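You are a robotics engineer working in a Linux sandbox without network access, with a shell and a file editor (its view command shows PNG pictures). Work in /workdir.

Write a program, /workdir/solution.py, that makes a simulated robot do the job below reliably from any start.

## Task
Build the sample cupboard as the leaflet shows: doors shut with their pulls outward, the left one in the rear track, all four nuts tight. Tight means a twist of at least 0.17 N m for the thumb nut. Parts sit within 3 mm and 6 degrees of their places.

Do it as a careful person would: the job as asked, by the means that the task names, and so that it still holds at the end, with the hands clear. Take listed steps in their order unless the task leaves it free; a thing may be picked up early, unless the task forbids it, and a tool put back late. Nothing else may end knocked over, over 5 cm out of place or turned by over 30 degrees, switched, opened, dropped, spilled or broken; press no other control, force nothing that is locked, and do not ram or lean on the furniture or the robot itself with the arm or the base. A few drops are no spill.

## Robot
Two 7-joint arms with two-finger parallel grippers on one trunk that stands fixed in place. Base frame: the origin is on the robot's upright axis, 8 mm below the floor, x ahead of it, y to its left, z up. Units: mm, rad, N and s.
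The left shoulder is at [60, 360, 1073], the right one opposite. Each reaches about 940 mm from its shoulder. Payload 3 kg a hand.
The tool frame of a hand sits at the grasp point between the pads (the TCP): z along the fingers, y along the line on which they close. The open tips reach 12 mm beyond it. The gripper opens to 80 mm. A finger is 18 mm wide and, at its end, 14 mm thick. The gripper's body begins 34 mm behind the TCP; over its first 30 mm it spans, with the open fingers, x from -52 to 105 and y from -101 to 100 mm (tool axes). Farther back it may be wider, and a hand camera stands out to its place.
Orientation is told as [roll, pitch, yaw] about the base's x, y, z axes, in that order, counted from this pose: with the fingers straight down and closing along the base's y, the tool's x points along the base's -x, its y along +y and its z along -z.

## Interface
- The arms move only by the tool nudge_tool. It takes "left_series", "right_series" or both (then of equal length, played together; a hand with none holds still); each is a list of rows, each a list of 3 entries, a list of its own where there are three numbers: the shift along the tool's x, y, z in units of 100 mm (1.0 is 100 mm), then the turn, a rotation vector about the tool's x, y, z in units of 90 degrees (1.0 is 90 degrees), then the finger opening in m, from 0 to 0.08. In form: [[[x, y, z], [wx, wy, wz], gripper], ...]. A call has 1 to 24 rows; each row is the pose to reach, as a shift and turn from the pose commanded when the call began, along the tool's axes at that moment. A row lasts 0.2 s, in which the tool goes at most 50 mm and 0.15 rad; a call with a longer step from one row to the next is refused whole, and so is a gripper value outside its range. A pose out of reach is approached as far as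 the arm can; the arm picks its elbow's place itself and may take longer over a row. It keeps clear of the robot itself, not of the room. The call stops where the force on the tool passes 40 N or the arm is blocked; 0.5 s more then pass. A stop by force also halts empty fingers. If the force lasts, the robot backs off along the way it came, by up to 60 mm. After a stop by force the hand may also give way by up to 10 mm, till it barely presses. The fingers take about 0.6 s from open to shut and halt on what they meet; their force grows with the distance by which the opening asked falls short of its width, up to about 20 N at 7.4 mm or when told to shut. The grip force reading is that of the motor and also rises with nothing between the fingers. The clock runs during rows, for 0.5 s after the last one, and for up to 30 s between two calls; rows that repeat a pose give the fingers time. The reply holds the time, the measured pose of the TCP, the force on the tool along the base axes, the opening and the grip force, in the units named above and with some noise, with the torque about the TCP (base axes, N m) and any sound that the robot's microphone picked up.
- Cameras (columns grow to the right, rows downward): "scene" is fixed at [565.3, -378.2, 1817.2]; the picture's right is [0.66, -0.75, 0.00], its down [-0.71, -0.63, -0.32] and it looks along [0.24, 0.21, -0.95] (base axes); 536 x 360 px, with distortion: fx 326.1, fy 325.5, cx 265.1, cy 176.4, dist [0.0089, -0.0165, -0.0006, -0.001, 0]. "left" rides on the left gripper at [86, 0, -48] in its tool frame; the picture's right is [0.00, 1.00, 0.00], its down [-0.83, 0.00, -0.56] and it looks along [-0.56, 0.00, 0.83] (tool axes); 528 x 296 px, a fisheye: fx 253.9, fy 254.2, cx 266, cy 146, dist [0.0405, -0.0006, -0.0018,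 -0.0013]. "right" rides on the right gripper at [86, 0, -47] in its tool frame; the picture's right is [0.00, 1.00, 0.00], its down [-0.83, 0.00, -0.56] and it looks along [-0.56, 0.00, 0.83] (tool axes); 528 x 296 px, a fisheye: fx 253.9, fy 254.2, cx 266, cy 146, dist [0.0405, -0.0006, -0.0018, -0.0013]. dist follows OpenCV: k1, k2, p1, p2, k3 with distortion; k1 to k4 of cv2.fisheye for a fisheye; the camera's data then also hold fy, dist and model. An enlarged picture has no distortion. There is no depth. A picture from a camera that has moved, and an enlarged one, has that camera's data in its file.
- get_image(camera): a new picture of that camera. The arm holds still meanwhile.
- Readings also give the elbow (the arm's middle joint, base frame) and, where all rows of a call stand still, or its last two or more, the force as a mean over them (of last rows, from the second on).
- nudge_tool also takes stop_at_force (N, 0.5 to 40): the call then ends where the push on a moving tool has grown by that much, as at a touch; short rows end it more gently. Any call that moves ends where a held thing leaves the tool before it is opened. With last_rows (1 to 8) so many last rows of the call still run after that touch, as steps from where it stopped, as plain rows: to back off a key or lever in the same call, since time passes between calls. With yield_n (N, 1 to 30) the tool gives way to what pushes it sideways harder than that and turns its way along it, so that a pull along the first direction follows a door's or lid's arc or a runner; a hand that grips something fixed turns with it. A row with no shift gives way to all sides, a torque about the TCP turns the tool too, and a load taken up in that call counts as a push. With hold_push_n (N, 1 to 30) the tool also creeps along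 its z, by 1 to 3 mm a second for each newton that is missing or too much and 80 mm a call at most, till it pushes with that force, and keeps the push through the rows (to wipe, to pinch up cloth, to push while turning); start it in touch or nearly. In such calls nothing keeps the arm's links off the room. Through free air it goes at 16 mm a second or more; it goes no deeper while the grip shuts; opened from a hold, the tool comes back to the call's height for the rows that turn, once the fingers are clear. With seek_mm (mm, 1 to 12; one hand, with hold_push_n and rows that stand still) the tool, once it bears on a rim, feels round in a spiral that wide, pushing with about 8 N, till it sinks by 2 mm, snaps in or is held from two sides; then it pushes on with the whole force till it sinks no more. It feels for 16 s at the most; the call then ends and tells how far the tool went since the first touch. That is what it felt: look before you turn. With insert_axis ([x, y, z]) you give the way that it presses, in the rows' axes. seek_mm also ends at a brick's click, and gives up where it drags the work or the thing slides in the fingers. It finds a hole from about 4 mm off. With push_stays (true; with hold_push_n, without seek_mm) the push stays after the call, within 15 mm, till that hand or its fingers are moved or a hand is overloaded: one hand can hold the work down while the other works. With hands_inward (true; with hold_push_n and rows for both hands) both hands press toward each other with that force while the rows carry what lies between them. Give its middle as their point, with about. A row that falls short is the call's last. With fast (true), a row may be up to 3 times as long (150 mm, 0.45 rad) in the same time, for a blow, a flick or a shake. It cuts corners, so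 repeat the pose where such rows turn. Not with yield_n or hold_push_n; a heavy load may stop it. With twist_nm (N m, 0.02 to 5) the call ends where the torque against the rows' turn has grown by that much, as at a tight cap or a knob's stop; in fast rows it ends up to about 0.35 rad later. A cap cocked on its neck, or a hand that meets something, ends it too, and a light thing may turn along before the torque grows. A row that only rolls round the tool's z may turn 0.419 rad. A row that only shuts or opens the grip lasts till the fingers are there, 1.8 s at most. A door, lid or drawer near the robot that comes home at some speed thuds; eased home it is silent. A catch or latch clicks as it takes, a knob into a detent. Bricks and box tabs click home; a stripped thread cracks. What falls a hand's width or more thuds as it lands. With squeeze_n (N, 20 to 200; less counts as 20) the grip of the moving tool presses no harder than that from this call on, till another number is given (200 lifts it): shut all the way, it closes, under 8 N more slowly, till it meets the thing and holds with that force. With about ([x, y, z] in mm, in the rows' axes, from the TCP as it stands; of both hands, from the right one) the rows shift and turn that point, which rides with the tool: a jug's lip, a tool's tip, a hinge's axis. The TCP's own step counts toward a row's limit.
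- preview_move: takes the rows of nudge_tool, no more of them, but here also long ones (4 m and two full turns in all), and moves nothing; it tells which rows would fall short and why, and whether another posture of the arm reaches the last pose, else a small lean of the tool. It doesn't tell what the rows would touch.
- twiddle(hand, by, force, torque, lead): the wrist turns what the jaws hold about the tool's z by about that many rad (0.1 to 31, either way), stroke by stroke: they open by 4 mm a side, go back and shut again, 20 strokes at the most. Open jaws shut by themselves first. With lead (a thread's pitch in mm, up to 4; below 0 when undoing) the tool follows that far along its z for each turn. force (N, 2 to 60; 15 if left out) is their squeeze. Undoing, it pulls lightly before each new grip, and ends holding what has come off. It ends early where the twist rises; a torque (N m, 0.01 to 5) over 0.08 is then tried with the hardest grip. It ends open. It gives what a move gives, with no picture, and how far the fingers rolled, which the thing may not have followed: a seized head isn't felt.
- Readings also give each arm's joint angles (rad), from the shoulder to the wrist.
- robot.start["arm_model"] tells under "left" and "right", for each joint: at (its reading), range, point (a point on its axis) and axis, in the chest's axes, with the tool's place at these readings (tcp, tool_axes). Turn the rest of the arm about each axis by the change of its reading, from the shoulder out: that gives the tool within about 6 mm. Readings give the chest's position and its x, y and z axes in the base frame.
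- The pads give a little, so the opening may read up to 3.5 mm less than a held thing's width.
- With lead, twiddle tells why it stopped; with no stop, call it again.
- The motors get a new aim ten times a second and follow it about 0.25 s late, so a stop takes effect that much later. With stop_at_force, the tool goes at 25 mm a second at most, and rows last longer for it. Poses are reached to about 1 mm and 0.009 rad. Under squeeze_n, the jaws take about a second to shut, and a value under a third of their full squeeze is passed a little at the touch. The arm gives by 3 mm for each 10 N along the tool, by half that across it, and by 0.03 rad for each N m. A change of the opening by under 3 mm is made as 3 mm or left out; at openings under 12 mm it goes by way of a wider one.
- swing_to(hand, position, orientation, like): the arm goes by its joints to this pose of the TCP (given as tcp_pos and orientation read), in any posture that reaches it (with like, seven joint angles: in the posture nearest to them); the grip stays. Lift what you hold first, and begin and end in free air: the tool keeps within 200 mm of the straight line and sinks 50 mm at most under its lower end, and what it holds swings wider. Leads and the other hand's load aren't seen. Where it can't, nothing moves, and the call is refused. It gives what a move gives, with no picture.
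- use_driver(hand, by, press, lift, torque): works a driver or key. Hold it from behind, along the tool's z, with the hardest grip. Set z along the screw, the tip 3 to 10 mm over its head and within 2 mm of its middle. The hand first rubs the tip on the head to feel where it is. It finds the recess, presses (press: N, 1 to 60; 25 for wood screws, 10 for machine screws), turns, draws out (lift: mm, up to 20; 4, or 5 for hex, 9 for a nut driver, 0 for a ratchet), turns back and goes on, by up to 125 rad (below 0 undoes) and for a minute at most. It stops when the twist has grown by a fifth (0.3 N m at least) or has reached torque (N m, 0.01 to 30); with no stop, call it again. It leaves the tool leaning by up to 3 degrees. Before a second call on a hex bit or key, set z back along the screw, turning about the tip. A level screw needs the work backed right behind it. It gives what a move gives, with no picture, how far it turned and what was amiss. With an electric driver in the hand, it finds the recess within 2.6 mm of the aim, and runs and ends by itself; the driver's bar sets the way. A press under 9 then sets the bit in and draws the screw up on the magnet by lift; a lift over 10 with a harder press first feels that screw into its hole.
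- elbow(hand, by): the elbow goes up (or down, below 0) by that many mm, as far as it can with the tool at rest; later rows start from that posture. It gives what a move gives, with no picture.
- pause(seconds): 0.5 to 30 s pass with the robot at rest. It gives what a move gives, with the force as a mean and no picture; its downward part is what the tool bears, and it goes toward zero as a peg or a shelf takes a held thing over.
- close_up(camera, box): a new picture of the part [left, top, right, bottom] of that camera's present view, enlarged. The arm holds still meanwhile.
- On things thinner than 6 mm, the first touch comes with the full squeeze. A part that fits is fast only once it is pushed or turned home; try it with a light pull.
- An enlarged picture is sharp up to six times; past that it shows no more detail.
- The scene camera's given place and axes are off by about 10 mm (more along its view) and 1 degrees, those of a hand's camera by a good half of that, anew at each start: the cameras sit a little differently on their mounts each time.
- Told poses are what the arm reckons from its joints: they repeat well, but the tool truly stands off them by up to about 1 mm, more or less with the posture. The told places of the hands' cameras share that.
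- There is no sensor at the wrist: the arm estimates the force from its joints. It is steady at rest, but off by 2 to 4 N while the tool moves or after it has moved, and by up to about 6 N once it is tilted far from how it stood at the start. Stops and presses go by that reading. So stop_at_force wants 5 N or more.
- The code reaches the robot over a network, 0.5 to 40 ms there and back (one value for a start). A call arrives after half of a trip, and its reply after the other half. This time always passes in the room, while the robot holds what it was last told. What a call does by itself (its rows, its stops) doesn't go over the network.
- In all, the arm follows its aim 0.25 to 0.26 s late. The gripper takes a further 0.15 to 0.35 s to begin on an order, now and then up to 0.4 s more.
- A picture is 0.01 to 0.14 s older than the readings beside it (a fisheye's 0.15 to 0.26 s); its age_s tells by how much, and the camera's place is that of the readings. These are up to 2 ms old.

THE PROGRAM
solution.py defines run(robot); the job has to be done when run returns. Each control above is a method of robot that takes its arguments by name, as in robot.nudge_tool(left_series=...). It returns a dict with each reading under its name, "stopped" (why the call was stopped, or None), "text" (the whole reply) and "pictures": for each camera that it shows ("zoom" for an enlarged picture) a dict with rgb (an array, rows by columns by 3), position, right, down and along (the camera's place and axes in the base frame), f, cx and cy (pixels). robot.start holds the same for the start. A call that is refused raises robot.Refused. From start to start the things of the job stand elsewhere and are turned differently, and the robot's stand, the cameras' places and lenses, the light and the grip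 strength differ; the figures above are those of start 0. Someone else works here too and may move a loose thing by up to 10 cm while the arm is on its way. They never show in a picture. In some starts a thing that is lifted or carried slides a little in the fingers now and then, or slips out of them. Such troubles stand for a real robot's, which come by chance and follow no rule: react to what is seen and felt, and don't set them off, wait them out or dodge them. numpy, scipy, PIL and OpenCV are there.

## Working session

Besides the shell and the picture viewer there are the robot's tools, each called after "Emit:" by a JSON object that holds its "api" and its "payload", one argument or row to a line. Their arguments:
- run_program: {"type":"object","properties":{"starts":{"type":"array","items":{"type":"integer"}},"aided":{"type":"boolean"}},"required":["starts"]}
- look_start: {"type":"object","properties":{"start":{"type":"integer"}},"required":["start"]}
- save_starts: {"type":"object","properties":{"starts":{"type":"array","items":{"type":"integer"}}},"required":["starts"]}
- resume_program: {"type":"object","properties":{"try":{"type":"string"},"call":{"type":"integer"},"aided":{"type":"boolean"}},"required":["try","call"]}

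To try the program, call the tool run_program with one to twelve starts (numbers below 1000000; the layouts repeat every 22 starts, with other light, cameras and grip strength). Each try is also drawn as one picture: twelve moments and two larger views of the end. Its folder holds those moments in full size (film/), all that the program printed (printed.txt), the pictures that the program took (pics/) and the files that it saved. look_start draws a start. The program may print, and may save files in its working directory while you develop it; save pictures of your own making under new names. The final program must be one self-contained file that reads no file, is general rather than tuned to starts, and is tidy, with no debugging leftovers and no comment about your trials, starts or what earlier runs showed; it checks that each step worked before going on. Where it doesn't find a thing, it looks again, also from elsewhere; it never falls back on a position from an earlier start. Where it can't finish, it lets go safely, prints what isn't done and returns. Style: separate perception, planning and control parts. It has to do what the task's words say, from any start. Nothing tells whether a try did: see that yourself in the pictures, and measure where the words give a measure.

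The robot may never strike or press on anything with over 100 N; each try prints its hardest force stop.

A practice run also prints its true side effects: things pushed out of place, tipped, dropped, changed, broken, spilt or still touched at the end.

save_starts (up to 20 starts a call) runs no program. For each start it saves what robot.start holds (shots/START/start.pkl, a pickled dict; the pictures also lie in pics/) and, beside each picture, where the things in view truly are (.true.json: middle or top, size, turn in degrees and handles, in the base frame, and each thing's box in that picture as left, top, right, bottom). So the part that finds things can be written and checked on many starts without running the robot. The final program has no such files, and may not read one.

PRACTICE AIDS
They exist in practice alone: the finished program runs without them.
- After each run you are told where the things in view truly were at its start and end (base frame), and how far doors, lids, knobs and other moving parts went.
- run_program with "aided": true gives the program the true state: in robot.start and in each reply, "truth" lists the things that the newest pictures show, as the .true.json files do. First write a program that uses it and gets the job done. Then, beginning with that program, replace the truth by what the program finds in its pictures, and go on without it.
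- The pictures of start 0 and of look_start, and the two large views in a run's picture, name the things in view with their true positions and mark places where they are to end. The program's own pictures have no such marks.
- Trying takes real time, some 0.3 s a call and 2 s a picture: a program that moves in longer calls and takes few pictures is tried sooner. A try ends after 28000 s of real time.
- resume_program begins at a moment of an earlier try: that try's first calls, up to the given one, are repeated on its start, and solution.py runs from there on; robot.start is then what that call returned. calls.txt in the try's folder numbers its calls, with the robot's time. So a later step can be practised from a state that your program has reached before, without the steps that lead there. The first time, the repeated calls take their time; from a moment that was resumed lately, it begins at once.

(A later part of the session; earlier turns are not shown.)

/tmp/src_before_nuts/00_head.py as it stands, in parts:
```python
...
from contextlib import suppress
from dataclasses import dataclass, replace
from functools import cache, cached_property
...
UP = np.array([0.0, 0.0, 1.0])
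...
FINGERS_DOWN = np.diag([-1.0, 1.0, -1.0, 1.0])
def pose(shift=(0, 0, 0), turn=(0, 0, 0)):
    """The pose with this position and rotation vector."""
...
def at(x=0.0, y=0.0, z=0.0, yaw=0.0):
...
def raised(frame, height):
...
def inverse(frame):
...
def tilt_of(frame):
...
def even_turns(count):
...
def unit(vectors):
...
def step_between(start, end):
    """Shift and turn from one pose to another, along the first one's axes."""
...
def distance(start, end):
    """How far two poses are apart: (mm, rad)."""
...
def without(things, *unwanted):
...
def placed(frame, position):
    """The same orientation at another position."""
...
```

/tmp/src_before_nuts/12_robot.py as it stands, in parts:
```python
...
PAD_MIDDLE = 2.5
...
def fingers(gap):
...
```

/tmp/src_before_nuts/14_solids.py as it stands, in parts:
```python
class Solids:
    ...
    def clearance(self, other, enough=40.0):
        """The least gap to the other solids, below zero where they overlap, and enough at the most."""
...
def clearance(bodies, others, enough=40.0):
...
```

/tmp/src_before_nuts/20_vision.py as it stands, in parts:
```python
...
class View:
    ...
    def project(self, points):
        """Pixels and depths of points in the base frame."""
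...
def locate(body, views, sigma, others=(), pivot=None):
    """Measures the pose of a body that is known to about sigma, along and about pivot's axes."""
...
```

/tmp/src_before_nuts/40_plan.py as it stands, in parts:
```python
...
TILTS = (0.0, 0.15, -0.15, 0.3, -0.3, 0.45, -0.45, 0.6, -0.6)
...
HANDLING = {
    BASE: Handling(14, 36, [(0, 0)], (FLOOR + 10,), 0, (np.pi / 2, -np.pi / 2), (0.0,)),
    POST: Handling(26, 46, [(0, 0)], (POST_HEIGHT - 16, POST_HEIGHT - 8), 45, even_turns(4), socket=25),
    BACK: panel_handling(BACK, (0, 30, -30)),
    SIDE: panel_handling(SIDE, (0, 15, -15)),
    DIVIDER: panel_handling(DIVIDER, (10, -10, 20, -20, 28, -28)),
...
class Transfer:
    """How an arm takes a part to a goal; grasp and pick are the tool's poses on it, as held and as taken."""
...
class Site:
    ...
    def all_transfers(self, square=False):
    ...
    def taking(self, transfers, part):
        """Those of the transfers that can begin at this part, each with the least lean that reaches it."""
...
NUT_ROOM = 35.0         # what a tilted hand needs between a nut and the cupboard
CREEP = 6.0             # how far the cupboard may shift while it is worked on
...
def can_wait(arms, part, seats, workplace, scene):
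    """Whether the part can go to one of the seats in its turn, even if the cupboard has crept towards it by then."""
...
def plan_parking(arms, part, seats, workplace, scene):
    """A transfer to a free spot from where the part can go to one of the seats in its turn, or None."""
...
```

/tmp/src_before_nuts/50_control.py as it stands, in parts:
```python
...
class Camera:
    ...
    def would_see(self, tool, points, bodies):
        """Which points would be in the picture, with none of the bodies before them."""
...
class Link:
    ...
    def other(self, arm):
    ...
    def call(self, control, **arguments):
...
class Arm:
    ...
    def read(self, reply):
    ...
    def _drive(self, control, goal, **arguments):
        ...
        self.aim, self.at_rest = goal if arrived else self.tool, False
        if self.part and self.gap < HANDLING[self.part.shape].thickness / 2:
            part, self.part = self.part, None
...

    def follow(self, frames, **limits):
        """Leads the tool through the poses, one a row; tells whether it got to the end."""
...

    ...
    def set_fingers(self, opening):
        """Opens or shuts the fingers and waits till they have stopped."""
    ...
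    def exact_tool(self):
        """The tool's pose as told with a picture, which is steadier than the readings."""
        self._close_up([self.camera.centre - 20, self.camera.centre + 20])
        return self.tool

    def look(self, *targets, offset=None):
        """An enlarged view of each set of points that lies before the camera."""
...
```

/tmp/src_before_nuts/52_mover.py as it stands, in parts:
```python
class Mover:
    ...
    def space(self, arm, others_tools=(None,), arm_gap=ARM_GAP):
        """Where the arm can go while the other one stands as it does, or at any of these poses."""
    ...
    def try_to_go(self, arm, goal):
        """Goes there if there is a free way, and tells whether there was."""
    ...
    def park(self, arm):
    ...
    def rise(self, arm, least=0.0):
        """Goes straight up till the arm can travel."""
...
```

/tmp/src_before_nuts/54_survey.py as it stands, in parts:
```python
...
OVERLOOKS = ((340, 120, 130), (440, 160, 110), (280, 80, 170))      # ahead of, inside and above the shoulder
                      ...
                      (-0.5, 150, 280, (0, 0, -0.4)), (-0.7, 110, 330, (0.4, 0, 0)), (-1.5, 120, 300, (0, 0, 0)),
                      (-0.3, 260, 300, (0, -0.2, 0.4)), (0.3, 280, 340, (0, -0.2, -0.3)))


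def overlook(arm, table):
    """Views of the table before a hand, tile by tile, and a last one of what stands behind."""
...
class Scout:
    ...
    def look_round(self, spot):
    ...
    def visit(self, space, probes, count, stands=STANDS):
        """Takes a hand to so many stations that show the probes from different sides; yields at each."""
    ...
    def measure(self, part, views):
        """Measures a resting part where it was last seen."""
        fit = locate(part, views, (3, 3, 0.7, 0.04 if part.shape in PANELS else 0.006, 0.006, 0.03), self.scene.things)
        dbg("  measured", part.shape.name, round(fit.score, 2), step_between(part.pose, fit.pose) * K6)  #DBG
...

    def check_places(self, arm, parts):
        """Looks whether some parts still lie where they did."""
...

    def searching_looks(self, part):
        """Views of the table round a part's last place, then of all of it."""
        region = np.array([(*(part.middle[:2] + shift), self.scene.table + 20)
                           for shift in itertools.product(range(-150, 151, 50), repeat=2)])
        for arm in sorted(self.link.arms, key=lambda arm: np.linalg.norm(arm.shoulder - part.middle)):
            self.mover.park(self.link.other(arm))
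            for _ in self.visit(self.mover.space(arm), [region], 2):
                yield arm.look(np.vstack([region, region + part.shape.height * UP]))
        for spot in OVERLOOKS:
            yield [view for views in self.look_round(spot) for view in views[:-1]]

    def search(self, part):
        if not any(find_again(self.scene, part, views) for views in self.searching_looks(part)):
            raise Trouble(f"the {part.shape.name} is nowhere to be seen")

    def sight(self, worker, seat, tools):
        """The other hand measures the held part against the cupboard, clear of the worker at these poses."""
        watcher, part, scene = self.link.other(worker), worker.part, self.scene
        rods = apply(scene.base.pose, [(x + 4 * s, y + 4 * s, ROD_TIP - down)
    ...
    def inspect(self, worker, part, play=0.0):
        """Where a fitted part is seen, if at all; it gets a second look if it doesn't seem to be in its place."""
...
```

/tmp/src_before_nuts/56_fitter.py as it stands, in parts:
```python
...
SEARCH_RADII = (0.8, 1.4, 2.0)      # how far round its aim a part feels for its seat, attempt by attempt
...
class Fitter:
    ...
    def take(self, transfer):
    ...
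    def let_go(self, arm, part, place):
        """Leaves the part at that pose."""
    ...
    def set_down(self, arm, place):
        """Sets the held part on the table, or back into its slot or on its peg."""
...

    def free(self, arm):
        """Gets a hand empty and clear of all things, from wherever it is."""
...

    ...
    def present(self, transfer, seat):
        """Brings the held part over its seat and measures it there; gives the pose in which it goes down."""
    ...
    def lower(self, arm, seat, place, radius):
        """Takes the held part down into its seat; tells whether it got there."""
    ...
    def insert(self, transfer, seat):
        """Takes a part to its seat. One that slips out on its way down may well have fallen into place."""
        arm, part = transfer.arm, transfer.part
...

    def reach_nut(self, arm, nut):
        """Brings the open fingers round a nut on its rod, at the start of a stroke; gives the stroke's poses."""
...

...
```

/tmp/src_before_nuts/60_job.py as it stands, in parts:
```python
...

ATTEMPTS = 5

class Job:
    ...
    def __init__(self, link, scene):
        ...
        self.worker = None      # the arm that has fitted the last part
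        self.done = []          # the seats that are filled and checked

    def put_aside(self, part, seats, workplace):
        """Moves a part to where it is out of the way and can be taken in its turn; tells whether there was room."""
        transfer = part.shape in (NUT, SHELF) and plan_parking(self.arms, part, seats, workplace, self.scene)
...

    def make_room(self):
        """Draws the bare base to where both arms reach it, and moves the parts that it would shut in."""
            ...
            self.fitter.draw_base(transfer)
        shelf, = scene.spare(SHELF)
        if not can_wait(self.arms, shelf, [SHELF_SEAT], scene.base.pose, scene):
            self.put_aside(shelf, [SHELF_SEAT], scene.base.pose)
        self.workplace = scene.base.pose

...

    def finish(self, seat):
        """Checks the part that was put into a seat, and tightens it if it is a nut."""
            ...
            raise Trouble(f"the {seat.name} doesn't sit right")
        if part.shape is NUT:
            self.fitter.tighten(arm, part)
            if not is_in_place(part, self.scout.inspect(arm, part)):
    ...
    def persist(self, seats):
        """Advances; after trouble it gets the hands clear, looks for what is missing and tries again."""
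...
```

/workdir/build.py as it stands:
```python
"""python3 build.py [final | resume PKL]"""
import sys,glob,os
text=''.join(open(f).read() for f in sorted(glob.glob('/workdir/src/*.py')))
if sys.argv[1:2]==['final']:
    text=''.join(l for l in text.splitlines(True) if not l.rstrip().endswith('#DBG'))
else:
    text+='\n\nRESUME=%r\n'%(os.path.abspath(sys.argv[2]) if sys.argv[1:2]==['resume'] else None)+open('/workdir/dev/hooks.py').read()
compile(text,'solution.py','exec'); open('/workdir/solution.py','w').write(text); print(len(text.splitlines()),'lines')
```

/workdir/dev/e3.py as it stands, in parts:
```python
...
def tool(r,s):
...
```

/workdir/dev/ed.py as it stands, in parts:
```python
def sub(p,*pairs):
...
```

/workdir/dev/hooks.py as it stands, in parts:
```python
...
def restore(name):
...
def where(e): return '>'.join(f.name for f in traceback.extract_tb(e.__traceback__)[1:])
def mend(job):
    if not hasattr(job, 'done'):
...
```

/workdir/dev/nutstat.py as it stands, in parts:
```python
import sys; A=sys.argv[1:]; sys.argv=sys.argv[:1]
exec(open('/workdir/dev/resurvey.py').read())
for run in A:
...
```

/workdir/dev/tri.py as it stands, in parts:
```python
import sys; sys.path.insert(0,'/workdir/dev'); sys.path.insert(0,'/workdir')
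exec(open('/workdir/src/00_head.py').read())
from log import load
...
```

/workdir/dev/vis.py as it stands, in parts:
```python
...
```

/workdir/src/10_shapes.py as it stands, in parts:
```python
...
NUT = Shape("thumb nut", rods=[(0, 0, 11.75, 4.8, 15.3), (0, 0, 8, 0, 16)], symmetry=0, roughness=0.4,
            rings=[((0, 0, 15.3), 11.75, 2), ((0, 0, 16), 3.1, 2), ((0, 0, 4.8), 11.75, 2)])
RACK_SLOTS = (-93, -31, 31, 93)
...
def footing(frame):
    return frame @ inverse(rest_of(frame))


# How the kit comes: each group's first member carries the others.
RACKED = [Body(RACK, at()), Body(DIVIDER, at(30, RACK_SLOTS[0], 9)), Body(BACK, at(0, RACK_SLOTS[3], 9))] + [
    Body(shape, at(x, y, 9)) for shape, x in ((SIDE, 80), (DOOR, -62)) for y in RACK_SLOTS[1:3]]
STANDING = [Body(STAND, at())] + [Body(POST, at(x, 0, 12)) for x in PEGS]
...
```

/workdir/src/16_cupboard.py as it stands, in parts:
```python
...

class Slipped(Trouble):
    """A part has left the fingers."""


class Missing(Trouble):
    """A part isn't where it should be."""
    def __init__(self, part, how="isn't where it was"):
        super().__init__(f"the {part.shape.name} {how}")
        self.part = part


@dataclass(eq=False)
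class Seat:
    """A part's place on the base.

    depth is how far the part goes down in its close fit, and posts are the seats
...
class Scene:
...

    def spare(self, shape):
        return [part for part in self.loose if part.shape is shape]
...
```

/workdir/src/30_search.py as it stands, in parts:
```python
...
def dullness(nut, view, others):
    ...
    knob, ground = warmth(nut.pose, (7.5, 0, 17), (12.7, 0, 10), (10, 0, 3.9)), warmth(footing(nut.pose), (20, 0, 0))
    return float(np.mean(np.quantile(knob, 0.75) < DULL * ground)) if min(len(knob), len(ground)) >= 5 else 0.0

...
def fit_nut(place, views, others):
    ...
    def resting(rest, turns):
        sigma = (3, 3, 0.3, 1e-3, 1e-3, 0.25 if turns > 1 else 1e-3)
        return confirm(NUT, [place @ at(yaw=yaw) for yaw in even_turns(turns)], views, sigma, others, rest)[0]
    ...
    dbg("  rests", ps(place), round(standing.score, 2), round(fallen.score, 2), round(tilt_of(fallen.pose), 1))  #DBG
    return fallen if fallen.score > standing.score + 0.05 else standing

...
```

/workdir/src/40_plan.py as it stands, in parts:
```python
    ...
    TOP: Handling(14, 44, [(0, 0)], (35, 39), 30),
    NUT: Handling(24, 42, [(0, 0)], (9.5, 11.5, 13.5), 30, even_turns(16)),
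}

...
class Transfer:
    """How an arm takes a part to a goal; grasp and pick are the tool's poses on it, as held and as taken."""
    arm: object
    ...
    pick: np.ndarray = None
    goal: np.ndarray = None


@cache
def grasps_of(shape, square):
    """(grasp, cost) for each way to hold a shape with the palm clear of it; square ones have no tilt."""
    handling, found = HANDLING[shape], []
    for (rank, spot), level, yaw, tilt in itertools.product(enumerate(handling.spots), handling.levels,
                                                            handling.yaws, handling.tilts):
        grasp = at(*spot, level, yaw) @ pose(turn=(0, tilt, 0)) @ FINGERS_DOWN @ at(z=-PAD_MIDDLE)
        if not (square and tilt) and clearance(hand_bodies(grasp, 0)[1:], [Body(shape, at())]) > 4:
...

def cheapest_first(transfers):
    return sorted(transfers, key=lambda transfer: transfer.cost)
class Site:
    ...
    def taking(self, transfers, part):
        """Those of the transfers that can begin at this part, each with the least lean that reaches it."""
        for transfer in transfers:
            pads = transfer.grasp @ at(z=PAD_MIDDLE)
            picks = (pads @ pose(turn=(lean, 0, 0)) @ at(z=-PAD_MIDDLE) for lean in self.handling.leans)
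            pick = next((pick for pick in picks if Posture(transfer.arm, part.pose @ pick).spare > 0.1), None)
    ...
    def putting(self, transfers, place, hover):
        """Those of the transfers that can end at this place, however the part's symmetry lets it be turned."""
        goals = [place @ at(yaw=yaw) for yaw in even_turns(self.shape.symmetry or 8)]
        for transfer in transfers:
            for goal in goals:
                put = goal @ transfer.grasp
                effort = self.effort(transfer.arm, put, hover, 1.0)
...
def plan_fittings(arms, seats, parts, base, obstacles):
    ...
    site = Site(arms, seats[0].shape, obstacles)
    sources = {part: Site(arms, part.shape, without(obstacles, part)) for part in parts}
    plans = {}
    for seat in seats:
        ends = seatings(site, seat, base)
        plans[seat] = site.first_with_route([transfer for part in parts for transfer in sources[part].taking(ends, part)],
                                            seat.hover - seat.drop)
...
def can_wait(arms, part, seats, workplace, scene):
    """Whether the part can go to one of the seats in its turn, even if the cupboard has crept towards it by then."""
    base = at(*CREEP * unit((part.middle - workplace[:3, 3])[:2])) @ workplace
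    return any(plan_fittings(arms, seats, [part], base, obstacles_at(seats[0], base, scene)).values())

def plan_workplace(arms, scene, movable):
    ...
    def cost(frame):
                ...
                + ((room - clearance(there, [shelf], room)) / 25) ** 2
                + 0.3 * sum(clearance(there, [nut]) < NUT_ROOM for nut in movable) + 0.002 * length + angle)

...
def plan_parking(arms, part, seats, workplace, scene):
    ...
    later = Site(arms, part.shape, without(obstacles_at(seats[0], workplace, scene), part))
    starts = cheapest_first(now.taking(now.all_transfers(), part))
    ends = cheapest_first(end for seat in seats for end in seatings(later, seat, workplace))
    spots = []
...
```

```bash
cd /workdir && cat > /tmp/e.py <<'E'
exec(open('/workdir/dev/ed.py').read())
sub('30_search.py',"return fallen if fallen.score > standing.score + 0.05 else standing","return fallen if fallen.score > standing.score + 0.1 else standing")
sub('16_cupboard.py','''class Slipped(Trouble):
    """A part has left the fingers."""


''','','''        self.part = part

''','''        self.part = part


class Slipped(Missing):
    """A part has left the fingers."""

''')
sub('40_plan.py',"30, even_turns(16)),\n}","30, even_turns(32)),\n}\n# How a fallen nut is handled: the hand's turn on it, and its tilt as it takes the nut and as it leaves it.\nTIPPINGS = [(0, 0.8, -0.4), (np.pi, -0.4, 0.8)] + [(yaw, tilt, tilt) for yaw in (0, np.pi) for tilt in TILTS]",
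'''    """How an arm takes a part to a goal; grasp and pick are the tool's poses on it, as held and as taken."""''',
'''    """How an arm takes a part to a goal.

    grasp and pick are the tool's poses on the part, as held and as taken. A part
    that isn't set down level is left at the pose poise over its place.
    """''','''    goal: np.ndarray = None

''','''    goal: np.ndarray = None
    poise: np.ndarray = field(default_factory=at)


def tool_on(spot, level, yaw, tilt):
    """The tool's pose with the pads' middle at that spot and level."""
    return at(*spot, level, yaw) @ pose(turn=(0, tilt, 0)) @ FINGERS_DOWN @ at(z=-PAD_MIDDLE)

''',"grasp = at(*spot, level, yaw) @ pose(turn=(0, tilt, 0)) @ FINGERS_DOWN @ at(z=-PAD_MIDDLE)","grasp = tool_on(spot, level, yaw, tilt)",
'''def cheapest_first(''','''def tipping_transfers(arms, nut):
    """The ways to tip a fallen nut towards upright, far enough for it to settle so; dearer ones only move it."""
    rest = rest_of(nut.pose)
    for arm, turn, (yaw, before, after) in itertools.product(arms, even_turns(16 if rest is NUT_RESTS[2] else 1), TIPPINGS):
        grasp = inverse(rest) @ tool_on((0, 0), 14, turn + yaw, before)
        poise = tool_on((0, 0), 14 + abs(after - before), yaw, after) @ inverse(grasp)
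        yield Transfer(arm, grasp, 2.0 * (after == before) + 0.5 * abs(before), poise=poise)


def cheapest_first(''',
'''        goals = [place @ at(yaw=yaw) for yaw in even_turns(self.shape.symmetry or 8)]
        for transfer in transfers:
            for goal in goals:
''','''        for transfer in transfers:
            for goal in (place @ at(yaw=yaw) @ transfer.poise for yaw in even_turns(self.shape.symmetry or 8)):
''','''    starts = cheapest_first(now.taking(now.all_transfers(), part))
''','''    starts = cheapest_first(now.taking(tipping_transfers(arms, part) if is_fallen(part) else now.all_transfers(), part))
''','''                + 0.3 * sum(clearance(there, [nut]) < NUT_ROOM for nut in movable) + 0.002 * length + angle)''',
'''                + ((80 - clearance(there, without(scene.spare(NUT), *movable), 80)) / 20) ** 2
                + 0.3 * sum(clearance(there, [nut]) < NUT_ROOM for nut in movable) + 0.002 * length + angle)''',
'''    base = at(*CREEP * unit((part.middle - workplace[:3, 3])[:2])) @ workplace
    return any(''','''    base = at(*CREEP * unit((part.middle - workplace[:3, 3])[:2])) @ workplace
    return scene.is_on_table(part) and any(''',
"for part in parts}\n    plans = {}","for part in parts if not is_fallen(part)}\n    plans = {}",
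"[transfer for part in parts for transfer in sources[part].taking(ends, part)]","[transfer for part in sources for transfer in sources[part].taking(ends, part)]")
sub('00_head.py',"dataclass, replace","dataclass, field, replace")
sub('10_shapes.py','''    return frame @ inverse(rest_of(frame))
''','''    return frame @ inverse(rest_of(frame))


def is_fallen(part):
    return part.shape is NUT and rest_of(part.pose) is not NUT_RESTS[0]
''')
sub('16_cupboard.py','''    def spare(self''','''    def is_on_table(self, body):
        """Whether a body stands upright on the bare table."""
        return body.pose[2, 3] < self.table + 4

    def spare(self''')
E
python3 /tmp/e.py; grep -n "Slipped\|Missing\|origin" src/*.py
```

```text
src/10_shapes.py:22:    The origin is the middle of the foot. rods are (x, y, radius, low, high),
src/10_shapes.py:105:        def crossing(low, high, origin, way):
src/10_shapes.py:106:            a, b = (low - margin - origin) / way, (high + margin - origin) / way
src/16_cupboard.py:14:class Missing(Trouble):
src/16_cupboard.py:22:class Slipped(Missing):
src/30_search.py:308:        raise Missing(base)
src/50_control.py:63:        self.part = self.hold = self.origin = None
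src/50_control.py:119:            dbg("SLIP", ps(part.pose), ps(self.origin), reply["stopped"])  #DBG
src/50_control.py:120:            part.pose = self.origin
src/50_control.py:121:            raise Slipped(f"the {part.shape.name} slipped out of the fingers")
src/54_survey.py:120:            raise Missing(part)
src/54_survey.py:167:            worker.hold, worker.origin = worker.hold @ HALF_TURN, worker.origin @ HALF_TURN
src/56_fitter.py:32:            raise Missing(part, "isn't between the fingers")
src/56_fitter.py:33:        arm.part, arm.hold, arm.origin = part, inverse(transfer.grasp), part.pose
src/56_fitter.py:42:            arm.origin = arm.part.pose
src/56_fitter.py:76:            self.set_down(arm, arm.origin)
src/56_fitter.py:158:            with suppress(Slipped):
src/60_job.py:75:            self.scene.unfit(seat, arm.origin)
src/60_job.py:76:            raise Missing(part, "isn't in the cupboard")
src/60_job.py:102:                if isinstance(trouble, Missing):
```

```bash
cd /workdir && cat > /tmp/e.py <<'E'
exec(open('/workdir/dev/ed.py').read())
cut('50_control.py','''        if self.part and self.gap < HANDLING''','''        self.check_hold()
        return arrived

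    def check_hold(self):
        """Notices a part that has left the fingers; it is supposed back where it came from, or under the hand."""
        if self.part and self.gap < HANDLING[self.part.shape].thickness / 2:
            part, self.part = self.part, None
            dbg("SLIP", ps(part.pose), ps(self.origin))  #DBG
            way = (part.pose - self.origin)[:2, 3]
            part.pose = at(*way) @ self.origin if np.linalg.norm(way) > 10 else self.origin
            raise Slipped(part, "slipped out of the fingers")

''','    def follow(')
sub('50_control.py','''self.camera.centre + 20])
''','''self.camera.centre + 20])
        self.check_hold()
''')
cut('56_fitter.py','''        """Takes a part to its seat.''','''        """Takes a part to its seat. One that slips out over it may well have fallen into place."""
        arm, part, place = transfer.arm, transfer.part, transfer.goal @ at(seat.slide, 0, -seat.drop)
        self.take(transfer)
        try:
            for radius in SEARCH_RADII:
                place = self.present(transfer, seat)
                if self.lower(arm, seat, place, radius):
                    break
                dbg("TROUBLE lower")  #DBG
                self.mover.rise(arm)
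            else:
                raise Trouble(f"the {seat.name} doesn't go in")
        except Slipped:
            if np.linalg.norm((part.pose - place)[:2, 3]) > 15:
                raise
        self.scene.fit(seat, part)
        self.let_go(arm, part, place @ at(-seat.slide))

''','    def reach_nut(')
sub('56_fitter.py','''    def free(self, arm):''','''    def shift(self, transfer):
        """Takes a part to another spot, where it settles."""
        self.take(transfer)
        self.set_down(transfer.arm, transfer.goal)
        transfer.part.pose = transfer.goal @ inverse(transfer.poise) @ rest_of(transfer.poise)

    def free(self, arm):''')
cut('54_survey.py','''        fit = locate(part, views, (3, 3, 0.7''','''        others, lean = without(self.scene.things, part), 0.04 if part.shape in PANELS else 0.006
        if part.shape is NUT:
            fit = fit_nut(footing(part.pose), views, others)
        else:
            fit = locate(part, views, (3, 3, 0.7, lean, 0.006, 0.03), others)
        dbg("  measured", part.shape.name, round(fit.score, 2), step_between(part.pose, fit.pose) * K6)  #DBG
        keep("measure", views=views, part=part, scene=self.scene)  #DBG
        if fit.score < SEEN:
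            raise Missing(part)
        turn = distance(part.pose, fit.pose)[1]
        self.scene.note(part, fit.pose)
        if turn > 0.3:
            raise Trouble(f"the {part.shape.name} lies another way than supposed")

''','    def check_places(')
cut('54_survey.py','''    def searching_looks(''','''    def searching_looks(self, part):
        """Views round a part's last place, then of what those left out, then of the whole table."""
        spots = self.scene.spots_round(part.middle, SEARCHES[-1][-1])
        apart, unseen = np.linalg.norm((spots - part.middle)[:, :2], axis=1), np.ones(len(spots), bool)
        tiles = np.round((spots - part.middle) / 170) @ (1, 10, 100) * (part.shape is NUT)
        arms = sorted(self.link.arms, key=lambda arm: np.linalg.norm(arm.shoulder - part.middle))
        for (count, afresh, reach), arm in itertools.product(SEARCHES, arms):
            wanted = (apart < reach) & (unseen | afresh)
            self.mover.park(self.link.other(arm))
            for _ in self.visit(self.mover.space(arm), [spots[wanted]], count) if wanted.any() else ():
                shown = wanted & arm.camera.would_see(arm.tool, spots, self.scene.things)
                regions = (spots[wanted & (tiles == tile)] for tile in np.unique(tiles[shown]))
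                yield arm.look(*[np.vstack([region, region + part.shape.height * UP]) for region in regions])
                unseen &= ~shown
        for spot in OVERLOOKS:
            yield [view for views in self.look_round(spot) for view in views[:-1]]

''','    def search(')
sub('54_survey.py','''(0.3, 280, 340, (0, -0.2, -0.3)))
''','''(0.3, 280, 340, (0, -0.2, -0.3)))
# How each hand searches for a part: from how many sides, whether where it has been seen into already, and how far out.
SEARCHES = ((2, True, 200), (1, False, 200), (2, False, 390))
''')
sub('16_cupboard.py','''    def spare(self''','''    def spots_round(self, point, reach):
        """A grid of points a little over the table, and over the cupboard once that has its top."""
        spots = (np.r_[point[:2] + shift, self.table + 20] for shift in itertools.product(range(-reach, reach + 1, 30), repeat=2))
        return np.array([spot + ROOF * UP * (TOP_SEAT in self.fitted and self.base.spans(spot))
                         for spot in spots if self.room[0].spans(spot)])

    def spare(self''')
cut('60_job.py','''        """Moves a part to where''','''        """Stands a part where it is out of the way and can be taken in its turn; tells whether that could be done."""
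        for _ in range(4 if part.shape in (NUT, SHELF) else 0):
            transfer = plan_parking(self.arms, part, seats, workplace, self.scene)
            if not transfer:
                break
            dbg("aside", ps(part.pose), ps(transfer.goal))  #DBG
            self.fitter.shift(transfer)
            if not is_fallen(part):
                return True
        return False

''','    def make_room(')
sub('60_job.py',"ATTEMPTS = 5","ATTEMPTS = 8",'''        shelf, = scene.spare(SHELF)
        if not can_wait(self.arms, shelf, [SHELF_SEAT], scene.base.pose, scene):
            self.put_aside(shelf, [SHELF_SEAT], scene.base.pose)
''','''        for seats in ([SHELF_SEAT], NUT_SEATS):
            for part in scene.spare(seats[0].shape):
                if not can_wait(self.arms, part, seats, scene.base.pose, scene):
                    self.put_aside(part, seats, scene.base.pose)
''','''        self.done = []  ''','''        self.entered = []       # the seats in which a part has been seen
        self.done = []  ''')
cut('60_job.py','''    def finish(''','''    def check(self, seat):
        """Looks whether the part that was put into a seat sits right; if not, it counts as loose again."""
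        part = self.scene.fitted[seat]
        play = THREAD + 1 if part.shape is NUT else 0.0
        found = self.scout.inspect(self.worker, part, play)
        if found is None:
            self.scene.unfit(seat, part.pose)
            raise Missing(part, "isn't in the cupboard")
        if not is_in_place(part, found, play):
            self.scene.unfit(seat, found)
            raise Trouble(f"the {seat.name} doesn't sit right")
        self.entered.append(seat)

    def finish(self, seat):
        """Checks the part that was put into a seat, and tightens it if it is a nut."""
        arm, part = self.worker, self.scene.fitted[seat]
        if seat not in self.entered:
            self.check(seat)
''','''        if part.shape is NUT:
            self.fitter.tighten''')
E
python3 /tmp/e.py; sed -i "s/^def mend(job):/def mend(job):\n    if not hasattr(job, 'entered'): job.entered = []/" dev/hooks.py; cat dev/rehearse.py | head -80; python3 build.py
```

```text
"""kinematic rehearsal of the plan with a fake robot"""
exec(open('/workdir/dev/vis.py').read())
ROWS=[0]
ST=dict(sw=0,wall=999,stray=0,tw=0)
def follow(s,frames,**k):
    ROWS[0]+=len(frames)+2.5
    if 'twist_nm' in k:
        ST['tw']+=1
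        if ST['tw']%3!=1: return False
        if len(frames)<19: OUT.append('stroke%d'%len(frames))
    for a,b in zip([s.aim]+list(frames),frames):
        d=distance(a,b); assert d[0]<50 and d[1]<(0.15 if d[0]>1e-3 else 0.41),d
        if Posture(s,b).stretch>FULL_STRETCH+3 or abs(Posture(s,a).roll-Posture(s,b).roll)>1: print('   !! posture',s.side,ps(b),Posture(s,b).stretch,Posture(s,a).roll,Posture(s,b).roll)
        for f in between(a,b,23,0.075): s.joints,e=s.chain.reach(s.joints,f)
        ST['wall']=min(ST['wall'],int(s.wall_gap(e))); ST['stray']=max(ST['stray'],int(np.linalg.norm(e-Posture(s,b).elbow)))
        if s.wall_gap(e)<125: dbg('wall',int(s.wall_gap(e)),int(s.wall_gap(Posture(s,b).elbow)),ps(b),[f.name for f in traceback.extract_stack()[-6:-1]])
        if not s.chain.allows(s.joints) and 'LIMIT' not in OUT[-1:]: OUT.append('LIMIT'); dbg('limit',s.side,s.joints)
    s.aim=frames[-1]; s.stands_at(s.aim); s.gap=s.opening if s.opening else TH[0]; return True
TH=[8]; Arm.follow=follow; Arm.rest=lambda s:None; Arm.exact_tool=lambda s:s.tool; Arm.look=lambda s,*a,**k:[]
def meas(s,part,views): TH[0]=HANDLING[part.shape].thickness
measure_fitted=lambda scene,part,views:part.pose; Scout.measure=meas; measure_held=lambda *a:1; facing_evidence=lambda *a:30
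def call(s,c,**k):
    if c=='swing_to': s.arms[SIDES.index(k['hand'])].joints=np.array(k['like']); ST['sw']+=1
    if c=='twiddle' and k['by']<7: OUT.append('by%.1f'%k['by'])
    return dict(stopped='torque' if c=='twiddle' else None)
Link.call=call
OUT=[]; DEPTH=[]
def dbg(*a):
    if DEV.get('loud'): print('%.0f'%(time.time()-t),*a)
    if a[0] in('SHORT','TROUBLE'): OUT.append(' '.join(map(str,a[:2])))
    if a[0]=='take': OUT.append('%s:%s%.1f'%(a[1].split()[0][:4],a[2][0],a[3])); DEPTH.append(a[1][:2]+str(a[5]))
    if a[0]=="  facing" and len(a)>2: OUT.append(str(np.int32(a[2])).replace(" ",","))
def chart_image(scene,ghost=()):
    im=np.full((260,480,3),255,np.uint8); k=0.3; P=lambda p:(int(240-p[1]*k),int(260-(p[0]-280)*k))
    for bodies,col in ((ghost,(200,200,200)),(scene.things+scene.room[:1],(0,0,0))):
        for b in bodies: cv2.polylines(im,[cv2.convexHull(np.array([P(p) for p in b.corners]))],True,col,1)
    for sy in (360,-360): cv2.circle(im,P((60,sy)),int(780*k),(200,200,255),1)
    return im
if __name__=='__main__':
  DEV['loud']='-v' in sys.argv
  for S in [a for a in sys.argv[1:] if a!='-v']:
    if S.isdigit(): scene,link=restore(f'/tmp/S{S}.pkl'); job=Job(link,scene)
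    else: job=restore(S)['job']; scene=job.scene
    for a in job.arms: a.homes=[a.before_shoulder(250,i,110) for i in (80,-30,-150)]
    mend(job); t=time.time(); OUT.clear(); DEPTH.clear(); ST.update(sw=0,wall=999,stray=0); ROWS[0]=0; ghost=[Body(b.shape,b.pose) for b in scene.things]
    try:
        try:
            if not scene.fitted: job.make_room()
        finally: cv2.imwrite('/tmp/map%s.png'%(S if S.isdigit() else ''),chart_image(scene,ghost)); OUT.append('[%.0fs]'%(time.time()-t))
        job.build(); job.withdraw()
    except Exception as e: save(f'/tmp/F{S[-3:]}.pkl',dict(job=job)); OUT.append('TROUBLE '+str(e)+' @'+'>'.join(f.name for f in traceback.extract_tb(e.__traceback__)[2:]))
    print(S,*OUT,'shallow',*[d for d in DEPTH if d[2:]!='0'],'| %.0f s cpu, %.0f s robot'%(time.time()-t,ROWS[0]*.2),'sw %(sw)d wall %(wall)d stray %(stray)d'%ST,flush=True)
2766 lines
```

```bash
cd /workdir && ls runs/024_start152/job_* | head -3; cat > dev/special.py <<'E'
def nuts_true(job):
    r=job.mover.link.call('get_image',camera='scene')
    return [(t['centre'],t['tilt']) for t in r['truth'] if t['name']=='thumb nut']
def special(job):
    sc=job.scene; rng=np.random.default_rng(1)
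    job.advance=lambda seats: job.make_room()
    job.persist(NUT_SEATS); dbg('RESULT room',[ps(n.pose) for n in sc.spare(NUT)],nuts_true(job))
    for k in range(7):
        nut=max(sc.spare(NUT),key=lambda n: min(sc.edge_gap(n),150)+rng.uniform(0,30))
        t=plan_parking(job.arms,nut,NUT_SEATS,sc.base.pose,sc); arm=t.arm
        try:
            job.fitter.take(t)
            tilt=rng.choice([0.0,0.5,0.9])
            job.mover.try_to_go(arm,raised(arm.aim,rng.uniform(30,120))@pose(turn=(0,tilt,0)))
            arm.part=None; arm.set_fingers(40); nut.pose=placed(arm.origin,np.r_[arm.tool[:2,3],sc.table])
        except Slipped: pass
        dbg('RESULT dropped',ps(arm.tool),nuts_true(job)); first=[1]
        def adv(seats):
            if first: first.pop(); raise Missing(nut)
            if is_fallen(nut) or not can_wait(job.arms,nut,NUT_SEATS,sc.base.pose,sc): dbg('RESULT aside',job.put_aside(nut,NUT_SEATS,sc.base.pose))
        job.advance=adv
        job.persist(NUT_SEATS); dbg('RESULT end',ps(nut.pose),nuts_true(job))
E
python3 build.py resume runs/024_start152/job_0078.pkl
```

```text
runs/024_start152/job_0078.pkl
runs/024_start152/job_0302.pkl
runs/024_start152/job_0353.pkl
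2766 lines
```

Emit:
{"api": "resume_program", "payload": {
  "try": "024_start152",
  "call": 78,
  "aided": true
}}

```text
start 152: the program ran to its end; ended at 262 s after 108 calls; force stops 0; side effects: none; picture: runs/026_start152/film.png
truly, at the start (base frame, mm): cupboard base middle [691.0, 77.0, 822.0], turned -88.0 degrees; corner post middle [632.0, -149.0, 814.0], turned -89.0 degrees; corner post middle [692.0, -148.0, 814.0], turned -89.0 degrees; corner post middle [752.0, -148.0, 814.0], turned -89.0 degrees; corner post middle [812.0, -147.0, 814.0], turned -89.0 degrees; back panel middle [789.0, 378.0, 811.0], turned -96.0 degrees; side panel middle [652.0, 312.0, 811.0], turned -96.0 degrees; sliding door middle [673.0, 453.0, 809.0], turned -96.0 degrees; side panel middle [713.0, 306.0, 811.0], turned -96.0 degrees; sliding door middle [734.0, 446.0, 809.0], turned -96.0 degrees; divider panel middle [601.0, 368.0, 780.0], turned -96.0 degrees; lipped shelf middle [827.0, 80.0, 749.0], turned -91.0 degrees; cupboard top middle [716.0, -319.0, 770.0], turned 154.0 degrees; thumb nut middle [572.0, 185.0, 745.0], turned -89.0 degrees; thumb nut middle [579.0, 79.0, 745.0], turned -76.0 degrees; thumb nut middle [571.0, -43.0, 745.0], turned -1.0 degrees
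truly, at the end (base frame, mm): cupboard base middle [691.0, 77.0, 822.0], turned -88.0 degrees; corner post middle [632.0, -149.0, 814.0], turned -89.0 degrees; corner post middle [692.0, -148.0, 814.0], turned -89.0 degrees; corner post middle [752.0, -148.0, 814.0], turned -89.0 degrees; corner post middle [812.0, -147.0, 814.0], turned -89.0 degrees; back panel middle [789.0, 378.0, 811.0], turned -96.0 degrees; side panel middle [652.0, 312.0, 811.0], turned -96.0 degrees; sliding door middle [673.0, 453.0, 809.0], turned -96.0 degrees; side panel middle [713.0, 306.0, 811.0], turned -96.0 degrees; sliding door middle [734.0, 446.0, 809.0], turned -96.0 degrees; divider panel middle [601.0, 368.0, 780.0], turned -96.0 degrees; lipped shelf middle [827.0, 80.0, 749.0], turned -91.0 degrees; cupboard top middle [716.0, -319.0, 770.0], turned 154.0 degrees; thumb nut middle [602.0, 200.0, 745.0], turned -91.0 degrees; thumb nut middle [779.0, -213.0, 745.0], turned 55.0 degrees; thumb nut middle [540.0, -231.0, 745.0], turned 41.0 degrees
^^^
  File "<string>", line 10, in special
AttributeError: 'NoneType' object has no attribute 'arm'
```

```bash
cd /workdir && W=260 dev/d 026_start152 "." | head -70
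```

```text
78 aside (572.1 186.2 737.3|0.000 -0.000 y0.00) (539.5 -212.2 737.3|0.000 0.000 y46.56)
78 take thumb nut right 0.93 (0.0 0.0 12.0|0.000 0.000 y22.50) 0
84 rests (572.1 186.2 737.3|0.000 -0.000 y0.00) 0.48 0.51 1.6
84 measured thumb nut 0.48 [-0.17 -0.97 0.22 0.02 -0. -0.]
84 TROUBLE the thumb nut isn't where it was <lambda>>make_room>put_aside>shift>take>grasp>measure
90 swivel left 2 18 18
94 station left 60 3.2 23
101 candidate thumb nut (572.2 184.6 737.6|0.000 -0.000 y0.00) 0.8
101 found thumb nut (572.1 186.2 737.3|0.000 -0.000 y0.00) (572.2 184.6 737.6|0.000 -0.000 y0.00)
101 aside (572.2 184.6 737.6|0.000 -0.000 y0.00) (539.5 -212.2 737.3|0.000 0.000 y46.56)
101 take thumb nut right 0.9 (0.0 0.0 12.0|0.000 0.000 y22.50) 0
101 swivel left 2 18 18
109 rests (572.2 184.6 737.6|0.000 -0.000 y0.00) 0.66 0.52 1.6
109 measured thumb nut 0.66 [-0.7 0.98 0.17 0.02 -0. -0.]
113 gripped 22.8 [0.8 0.1 1.5]
114 lifted 22.8 [1. -0.1 0.2]
115 SLIP (571.6 185.5 825.8|-0.003 0.001 y0.02) (571.5 185.6 737.7|0.000 -0.000 y0.00)
115 TROUBLE the thumb nut slipped out of the fingers <lambda>>make_room>put_aside>shift>take>rise>move>follow><genexpr>>_drive>check_hold
121 swivel left 2 17 17
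125 station left 75 3.2 23
132 candidate thumb nut (602.4 199.6 737.5|-0.000 -0.000 y-0.00) 0.79
132 found thumb nut (571.5 185.6 737.7|0.000 -0.000 y0.00) (602.4 199.6 737.5|-0.000 -0.000 y-0.00)
132 aside (570.1 8.4 737.3|0.000 -0.000 y-0.00) (528.0 -172.1 737.3|0.000 0.000 y-47.45)
132 take thumb nut right 0.41 (0.0 0.0 12.0|0.000 0.000 y78.75) 0
138 measured thumb nut 0.78 [-0.78 -1.65 0.38 0.05 0.04 -0.]
142 gripped 22.8 [0.7 0.3 0.6]
143 lifted 22.8 [0.7 0.1 -0.2]
148 sunk 0.2 [1.7 -0.4 1.8] [-0.16 0.29 0.39]
150 aside (571.5 -41.7 737.2|-0.000 -0.000 y-0.00) (539.3 -232.2 737.3|0.000 0.000 y42.55)
150 take thumb nut right 0.5 (0.0 0.0 12.0|0.000 0.000 y0.00) 0
154 measured thumb nut 0.78 [-1.37 -1.44 0.3 -0.04 -0.05 0.]
158 gripped 24.4 [1.3 -0.3 0.6]
159 lifted 24.4 [0. -1.5 -0.4]
164 sunk 0.5 [0. -1.1 4.1] [0.03 0.11 0.17]
166 aside (579.7 79.9 737.3|0.000 -0.000 y0.00) (779.5 -215.1 737.3|0.000 0.000 y132.55)
166 take thumb nut right 0.85 (-0.4 0.1 14.0|-0.147 0.029 y-11.25) 2
170 measured thumb nut 0.79 [-0.77 -0.85 0.36 0.01 -0.07 -0.]
174 gripped 22.8 [1.2 -0.3 1.5]
175 lifted 22.8 [0.2 -0.7 -0.5]
183 sunk 0.4 [0.7 -1.2 4.] [0.06 0.03 0.28]
185 workplace (691.3 77.5 737.8|0.000 0.000 y-88.44) (691.3 77.5 737.8|0.000 0.000 y-92.45)
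186 RESULT room ['(602.4 199.6 737.5|-0.000 -0.000 y-0.00)', '(528.0 -172.1 737.3|0.000 0.000 y-47.45)', '(539.3 -232.2 737.3|0.000 0.000 y42.55)', '(779.5 -215.1 737.3|0.000 0.000 y132.55)'] [([602.0, 200.0, 745.0], 0), ([779.0, -213.0, 745.0], 0), ([540.0, -
186 Traceback (most recent call last):
186 end
```

```bash
cd /workdir && cat > /tmp/t.py <<'E'
exec(open('/workdir/dev/vis.py').read())
ims=[]
F=sorted(glob.glob('/workdir/runs/026_start152/measure_*.pkl'))[:3]+['/workdir/runs/024_start152/measure_%04d.pkl'%k for k in (98,118,152)]
for f in F:
    D=restore(f); v,n,sc=D['views'][0],D['part'],D['scene']; o=without(sc.things,n)
    place=footing(n.pose) if '026' in f else at(554,178,sc.table)
    out=[]
    for rest,turns in zip(NUT_RESTS,(1,8,1)):
        for sz in (0.3,0.7):
            fit=confirm(NUT,[place@at(yaw=y) for y in even_turns(turns)],[v],(3,3,sz,1e-3,1e-3,.25 if turns>1 else 1e-3),o,rest)[0]
            out.append('%.2f/%.2f'%(fit.score,dullness(Body(NUT,fit.pose),v,o)))
    fit=fit_nut(place,[v],o); print(f[-8:],*out,ps(footing(fit.pose)))
    im=draw(v,[Body(NUT,fit.pose)],k=2); px,d=v.project(Body(NUT,fit.pose).middle); w=int(76*v.focal/d)
    ims.append(cv2.resize(cv2.getRectSubPix(cv2.convertScaleAbs(im,alpha=1.8),(w,w),tuple(map(float,2*px))),(360,360)))
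cv2.imwrite('/tmp/m.png',np.vstack([np.hstack(ims[:3]),np.hstack(ims[3:])]))
E
python3 /tmp/t.py
```

```text
0084.pkl 0.48/0.69 0.51/0.69 0.51/1.00 0.49/1.00 0.29/0.50 0.29/0.50 (571.9 185.3 737.5|0.000 -0.000 y0.00)
0109.pkl 0.66/0.92 0.70/0.92 0.52/1.00 0.52/1.00 0.46/0.81 0.53/0.94 (571.5 185.6 737.7|0.000 -0.000 y0.00)
0138.pkl 0.78/1.00 0.84/1.00 0.56/0.92 0.60/1.00 0.59/1.00 0.60/1.00 (569.4 6.8 737.6|0.000 -0.000 y-0.00)
0098.pkl 0.04/0.07 0.04/0.07 0.52/0.77 0.55/0.77 0.00/0.00 0.00/0.00 (552.0 177.3 737.5|0.000 0.000 y-158.69)
0118.pkl 0.49/1.00 0.49/1.00 0.79/1.00 0.82/1.00 0.00/0.00 0.00/0.00 (552.0 176.9 737.5|0.000 0.000 y-154.81)
0152.pkl 0.47/1.00 0.47/1.00 0.73/1.00 0.79/1.00 0.48/1.00 0.47/1.00 (552.0 177.1 737.6|0.000 0.000 y-156.69)
```

View /tmp/m.png

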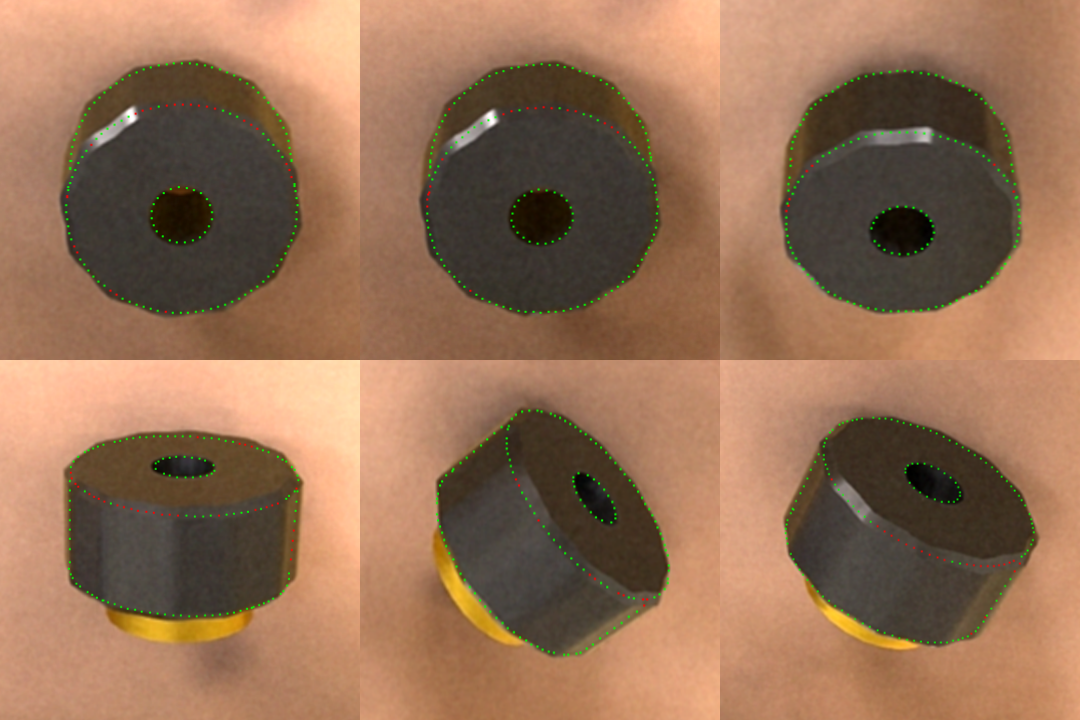

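```bash
cd /workdir && cat > /tmp/e.py <<'E'
exec(open('/workdir/dev/ed.py').read())
sub('30_search.py',"np.quantile(knob, 0.75)","np.median(knob)","sigma = (3, 3, 0.3, 1e-3","sigma = (3, 3, 0.7, 1e-3")
sub('10_shapes.py',"rings=[((0, 0, 15.3), 11.75, 2), ((0, 0, 16), 3.1, 2), ((0, 0, 4.8), 11.75, 2)])","rings=[((0, 0, z), radius, 2) for z, radius in ((15.3, 11.75), (16, 3.1), (4.8, 11.75), (0, 7.8), (0, 3.1))])")
E
python3 /tmp/e.py; cat > dev/nutmeas.py <<'E'
exec(open('/workdir/dev/vis.py').read())
for run in sys.argv[1:]:
    out=[]
    for f in sorted(glob.glob('/workdir/runs/%s/measure_*.pkl'%run)):
        if b'shape:thumb nut' not in open(f,'rb').read(): continue
        D=restore(f); v,n,sc=D['views'],D['part'],D['scene']; o=without(sc.things,n)
        if n.shape is not NUT or not v: continue
        fit=fit_nut(footing(n.pose),v,o); out.append((int(100*fit.score),'%d%s'%(100*dullness(Body(NUT,fit.pose),v[0],o),'L'+f[-8:-4] if tilt_of(fit.pose)>.3 else '')))
    print(run[-3:],len(out),*['%d/%s'%o for o in sorted(out)[:4]],flush=True)
E
R=$(cd runs; ls -d 016_* 018_*); (python3 dev/nutmeas.py $R > /tmp/o1 2>&1 & python3 dev/nutstat.py $R > /tmp/o2 2>&1; wait); paste /tmp/o1 <(sed 's/[0-9]*://g; s/([0-9]*)//g; s/([0-9]*L)/L/g;s/\[.*\]//' /tmp/o2)
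```

```text
132 5 83/100 84/100 85/100 85/100	132 4  83 85 83 89 25 42L 27 39L 5s
133 7 0/0 69/91 76/100 85/100	133 4  89 89 89 89 34 38 27 25 5s
134 7 79/100 81/100 84/100 84/100	134 4  89 86 89 86 31 28 27 25L 5s
135 3 65/81 86/100 87/100	135 4  88 90 85 88 21 34 20L 28L 5s
136 6 73/100 76/100 80/100 83/100	136 4  81 86 85 78 22 19 15 31 4s
137 4 81/100 81/100 81/100 86/100	137 4  88 77 76 73 0 0 36L 0 5s
138 9 74/100 74/100 77/100 78/100	138 4  80 79 77 80 14 34L 0 19 5s
139 4 74/100 79/100 82/100 84/100	139 4  81 83 77 83 21 12 9 0 5s
140 9 0/0 54/63 79/100 83/100	140 4  89 86 88 87 9 18 21 12 5s
141 9 72/100 75/100 78/100 78/100	141 4  81 83 86 89 34 26 33 0 5s
142 8 77/100 77/100 79/100 79/100	142 4  78 82 83 87 17 23 26 14 5s
143 11 76/100 76/100 80/100 81/100	143 4  88 85 87 78 17 15 20 19 5s
144 7 46/61 75/100 75/100 79/100	144 4  87 86 86 84 13 0 0 29 5s
145 6 44/100 45/100 80/100 81/100	145 5  86 87 87 88 37 26 60L 2s
146 4 73/92 78/100 80/100 80/100	146 4  83 86 85 83 0 0 44 0 4s
147 13 0/0 73/100 73/100 76/100	147 4  88 84 87 83 43L 27 0 7 4s
148 11 55/76 65/81 72/100 73/90	148 4  79 87 80 78 0 22 30 16 5s
149 10 69/100 70/100 73/100 77/100	149 4  80 82 78 74 36 26 0 20 5s
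150 11 71/100 74/100 75/100 75/100	150 4  73 80 75 72 25 33 27 27 5s
151 13 0/0 65/100 69/100 71/100	151 4  82 80 84 85 39L 8 33L 7 4s
152 17 0/0 0/0 74/100L1197 76/100	152 4  89 87 91 90 21 13 0 20 5s
153 12 70/100 72/100 73/100 73/100	153 4  85 83 85 79 3 23 21 18 5s
```

```bash
cd /workdir && cat > /tmp/t.py <<'E'
import sys; sys.argv=sys.argv[:1]
exec(open('/workdir/dev/resurvey.py').read())
ims=[]
def show(v,fit,txt):
    im=draw(v,[Body(NUT,fit.pose)],k=2); px,d=v.project(Body(NUT,fit.pose).middle); w=int(150*v.focal/d)
    im=cv2.resize(cv2.getRectSubPix(cv2.convertScaleAbs(im,alpha=1.4),(w,w),tuple(map(float,2*px))),(280,280)); cv2.putText(im,txt,(2,14),0,0.5,(0,255,255)); ims.append(im)
for run in '016_start140 018_start144 018_start145 018_start148 018_start152'.split():
    for f in sorted(glob.glob('/workdir/runs/%s/measure_*.pkl'%run)):
        if b'shape:thumb nut' not in open(f,'rb').read(): continue
        D=restore(f); v,n,sc=D['views'],D['part'],D['scene']; o=without(sc.things,n)
        if n.shape is not NUT or not v: continue
        fit=fit_nut(footing(n.pose),v,o)
        if 0<fit.score<0.6 or tilt_of(fit.pose)>.3: show(v[0],fit,'%s %s %.2f'%(run[-3:],f[-8:-4],fit.score))
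job,looks,truth=survey_views('018_start145'); tiles=[v for vs in looks for v in vs[:-1]]; sc=job.scene
n=find_nuts(Chart(tiles,sc.table),5,[t for t in sc.things if t.shape is not NUT],lambda p: np.linalg.norm(p-sc.base.middle)<500)[-1]
show(best_views(n,tiles)[0],n,ps(n.pose))
ims+=[0*ims[0]]*8
cv2.imwrite('/tmp/m.png',np.vstack([np.hstack(ims[:4]),np.hstack(ims[4:8])]))
E
python3 /tmp/t.py
```

```text
(no output)
```

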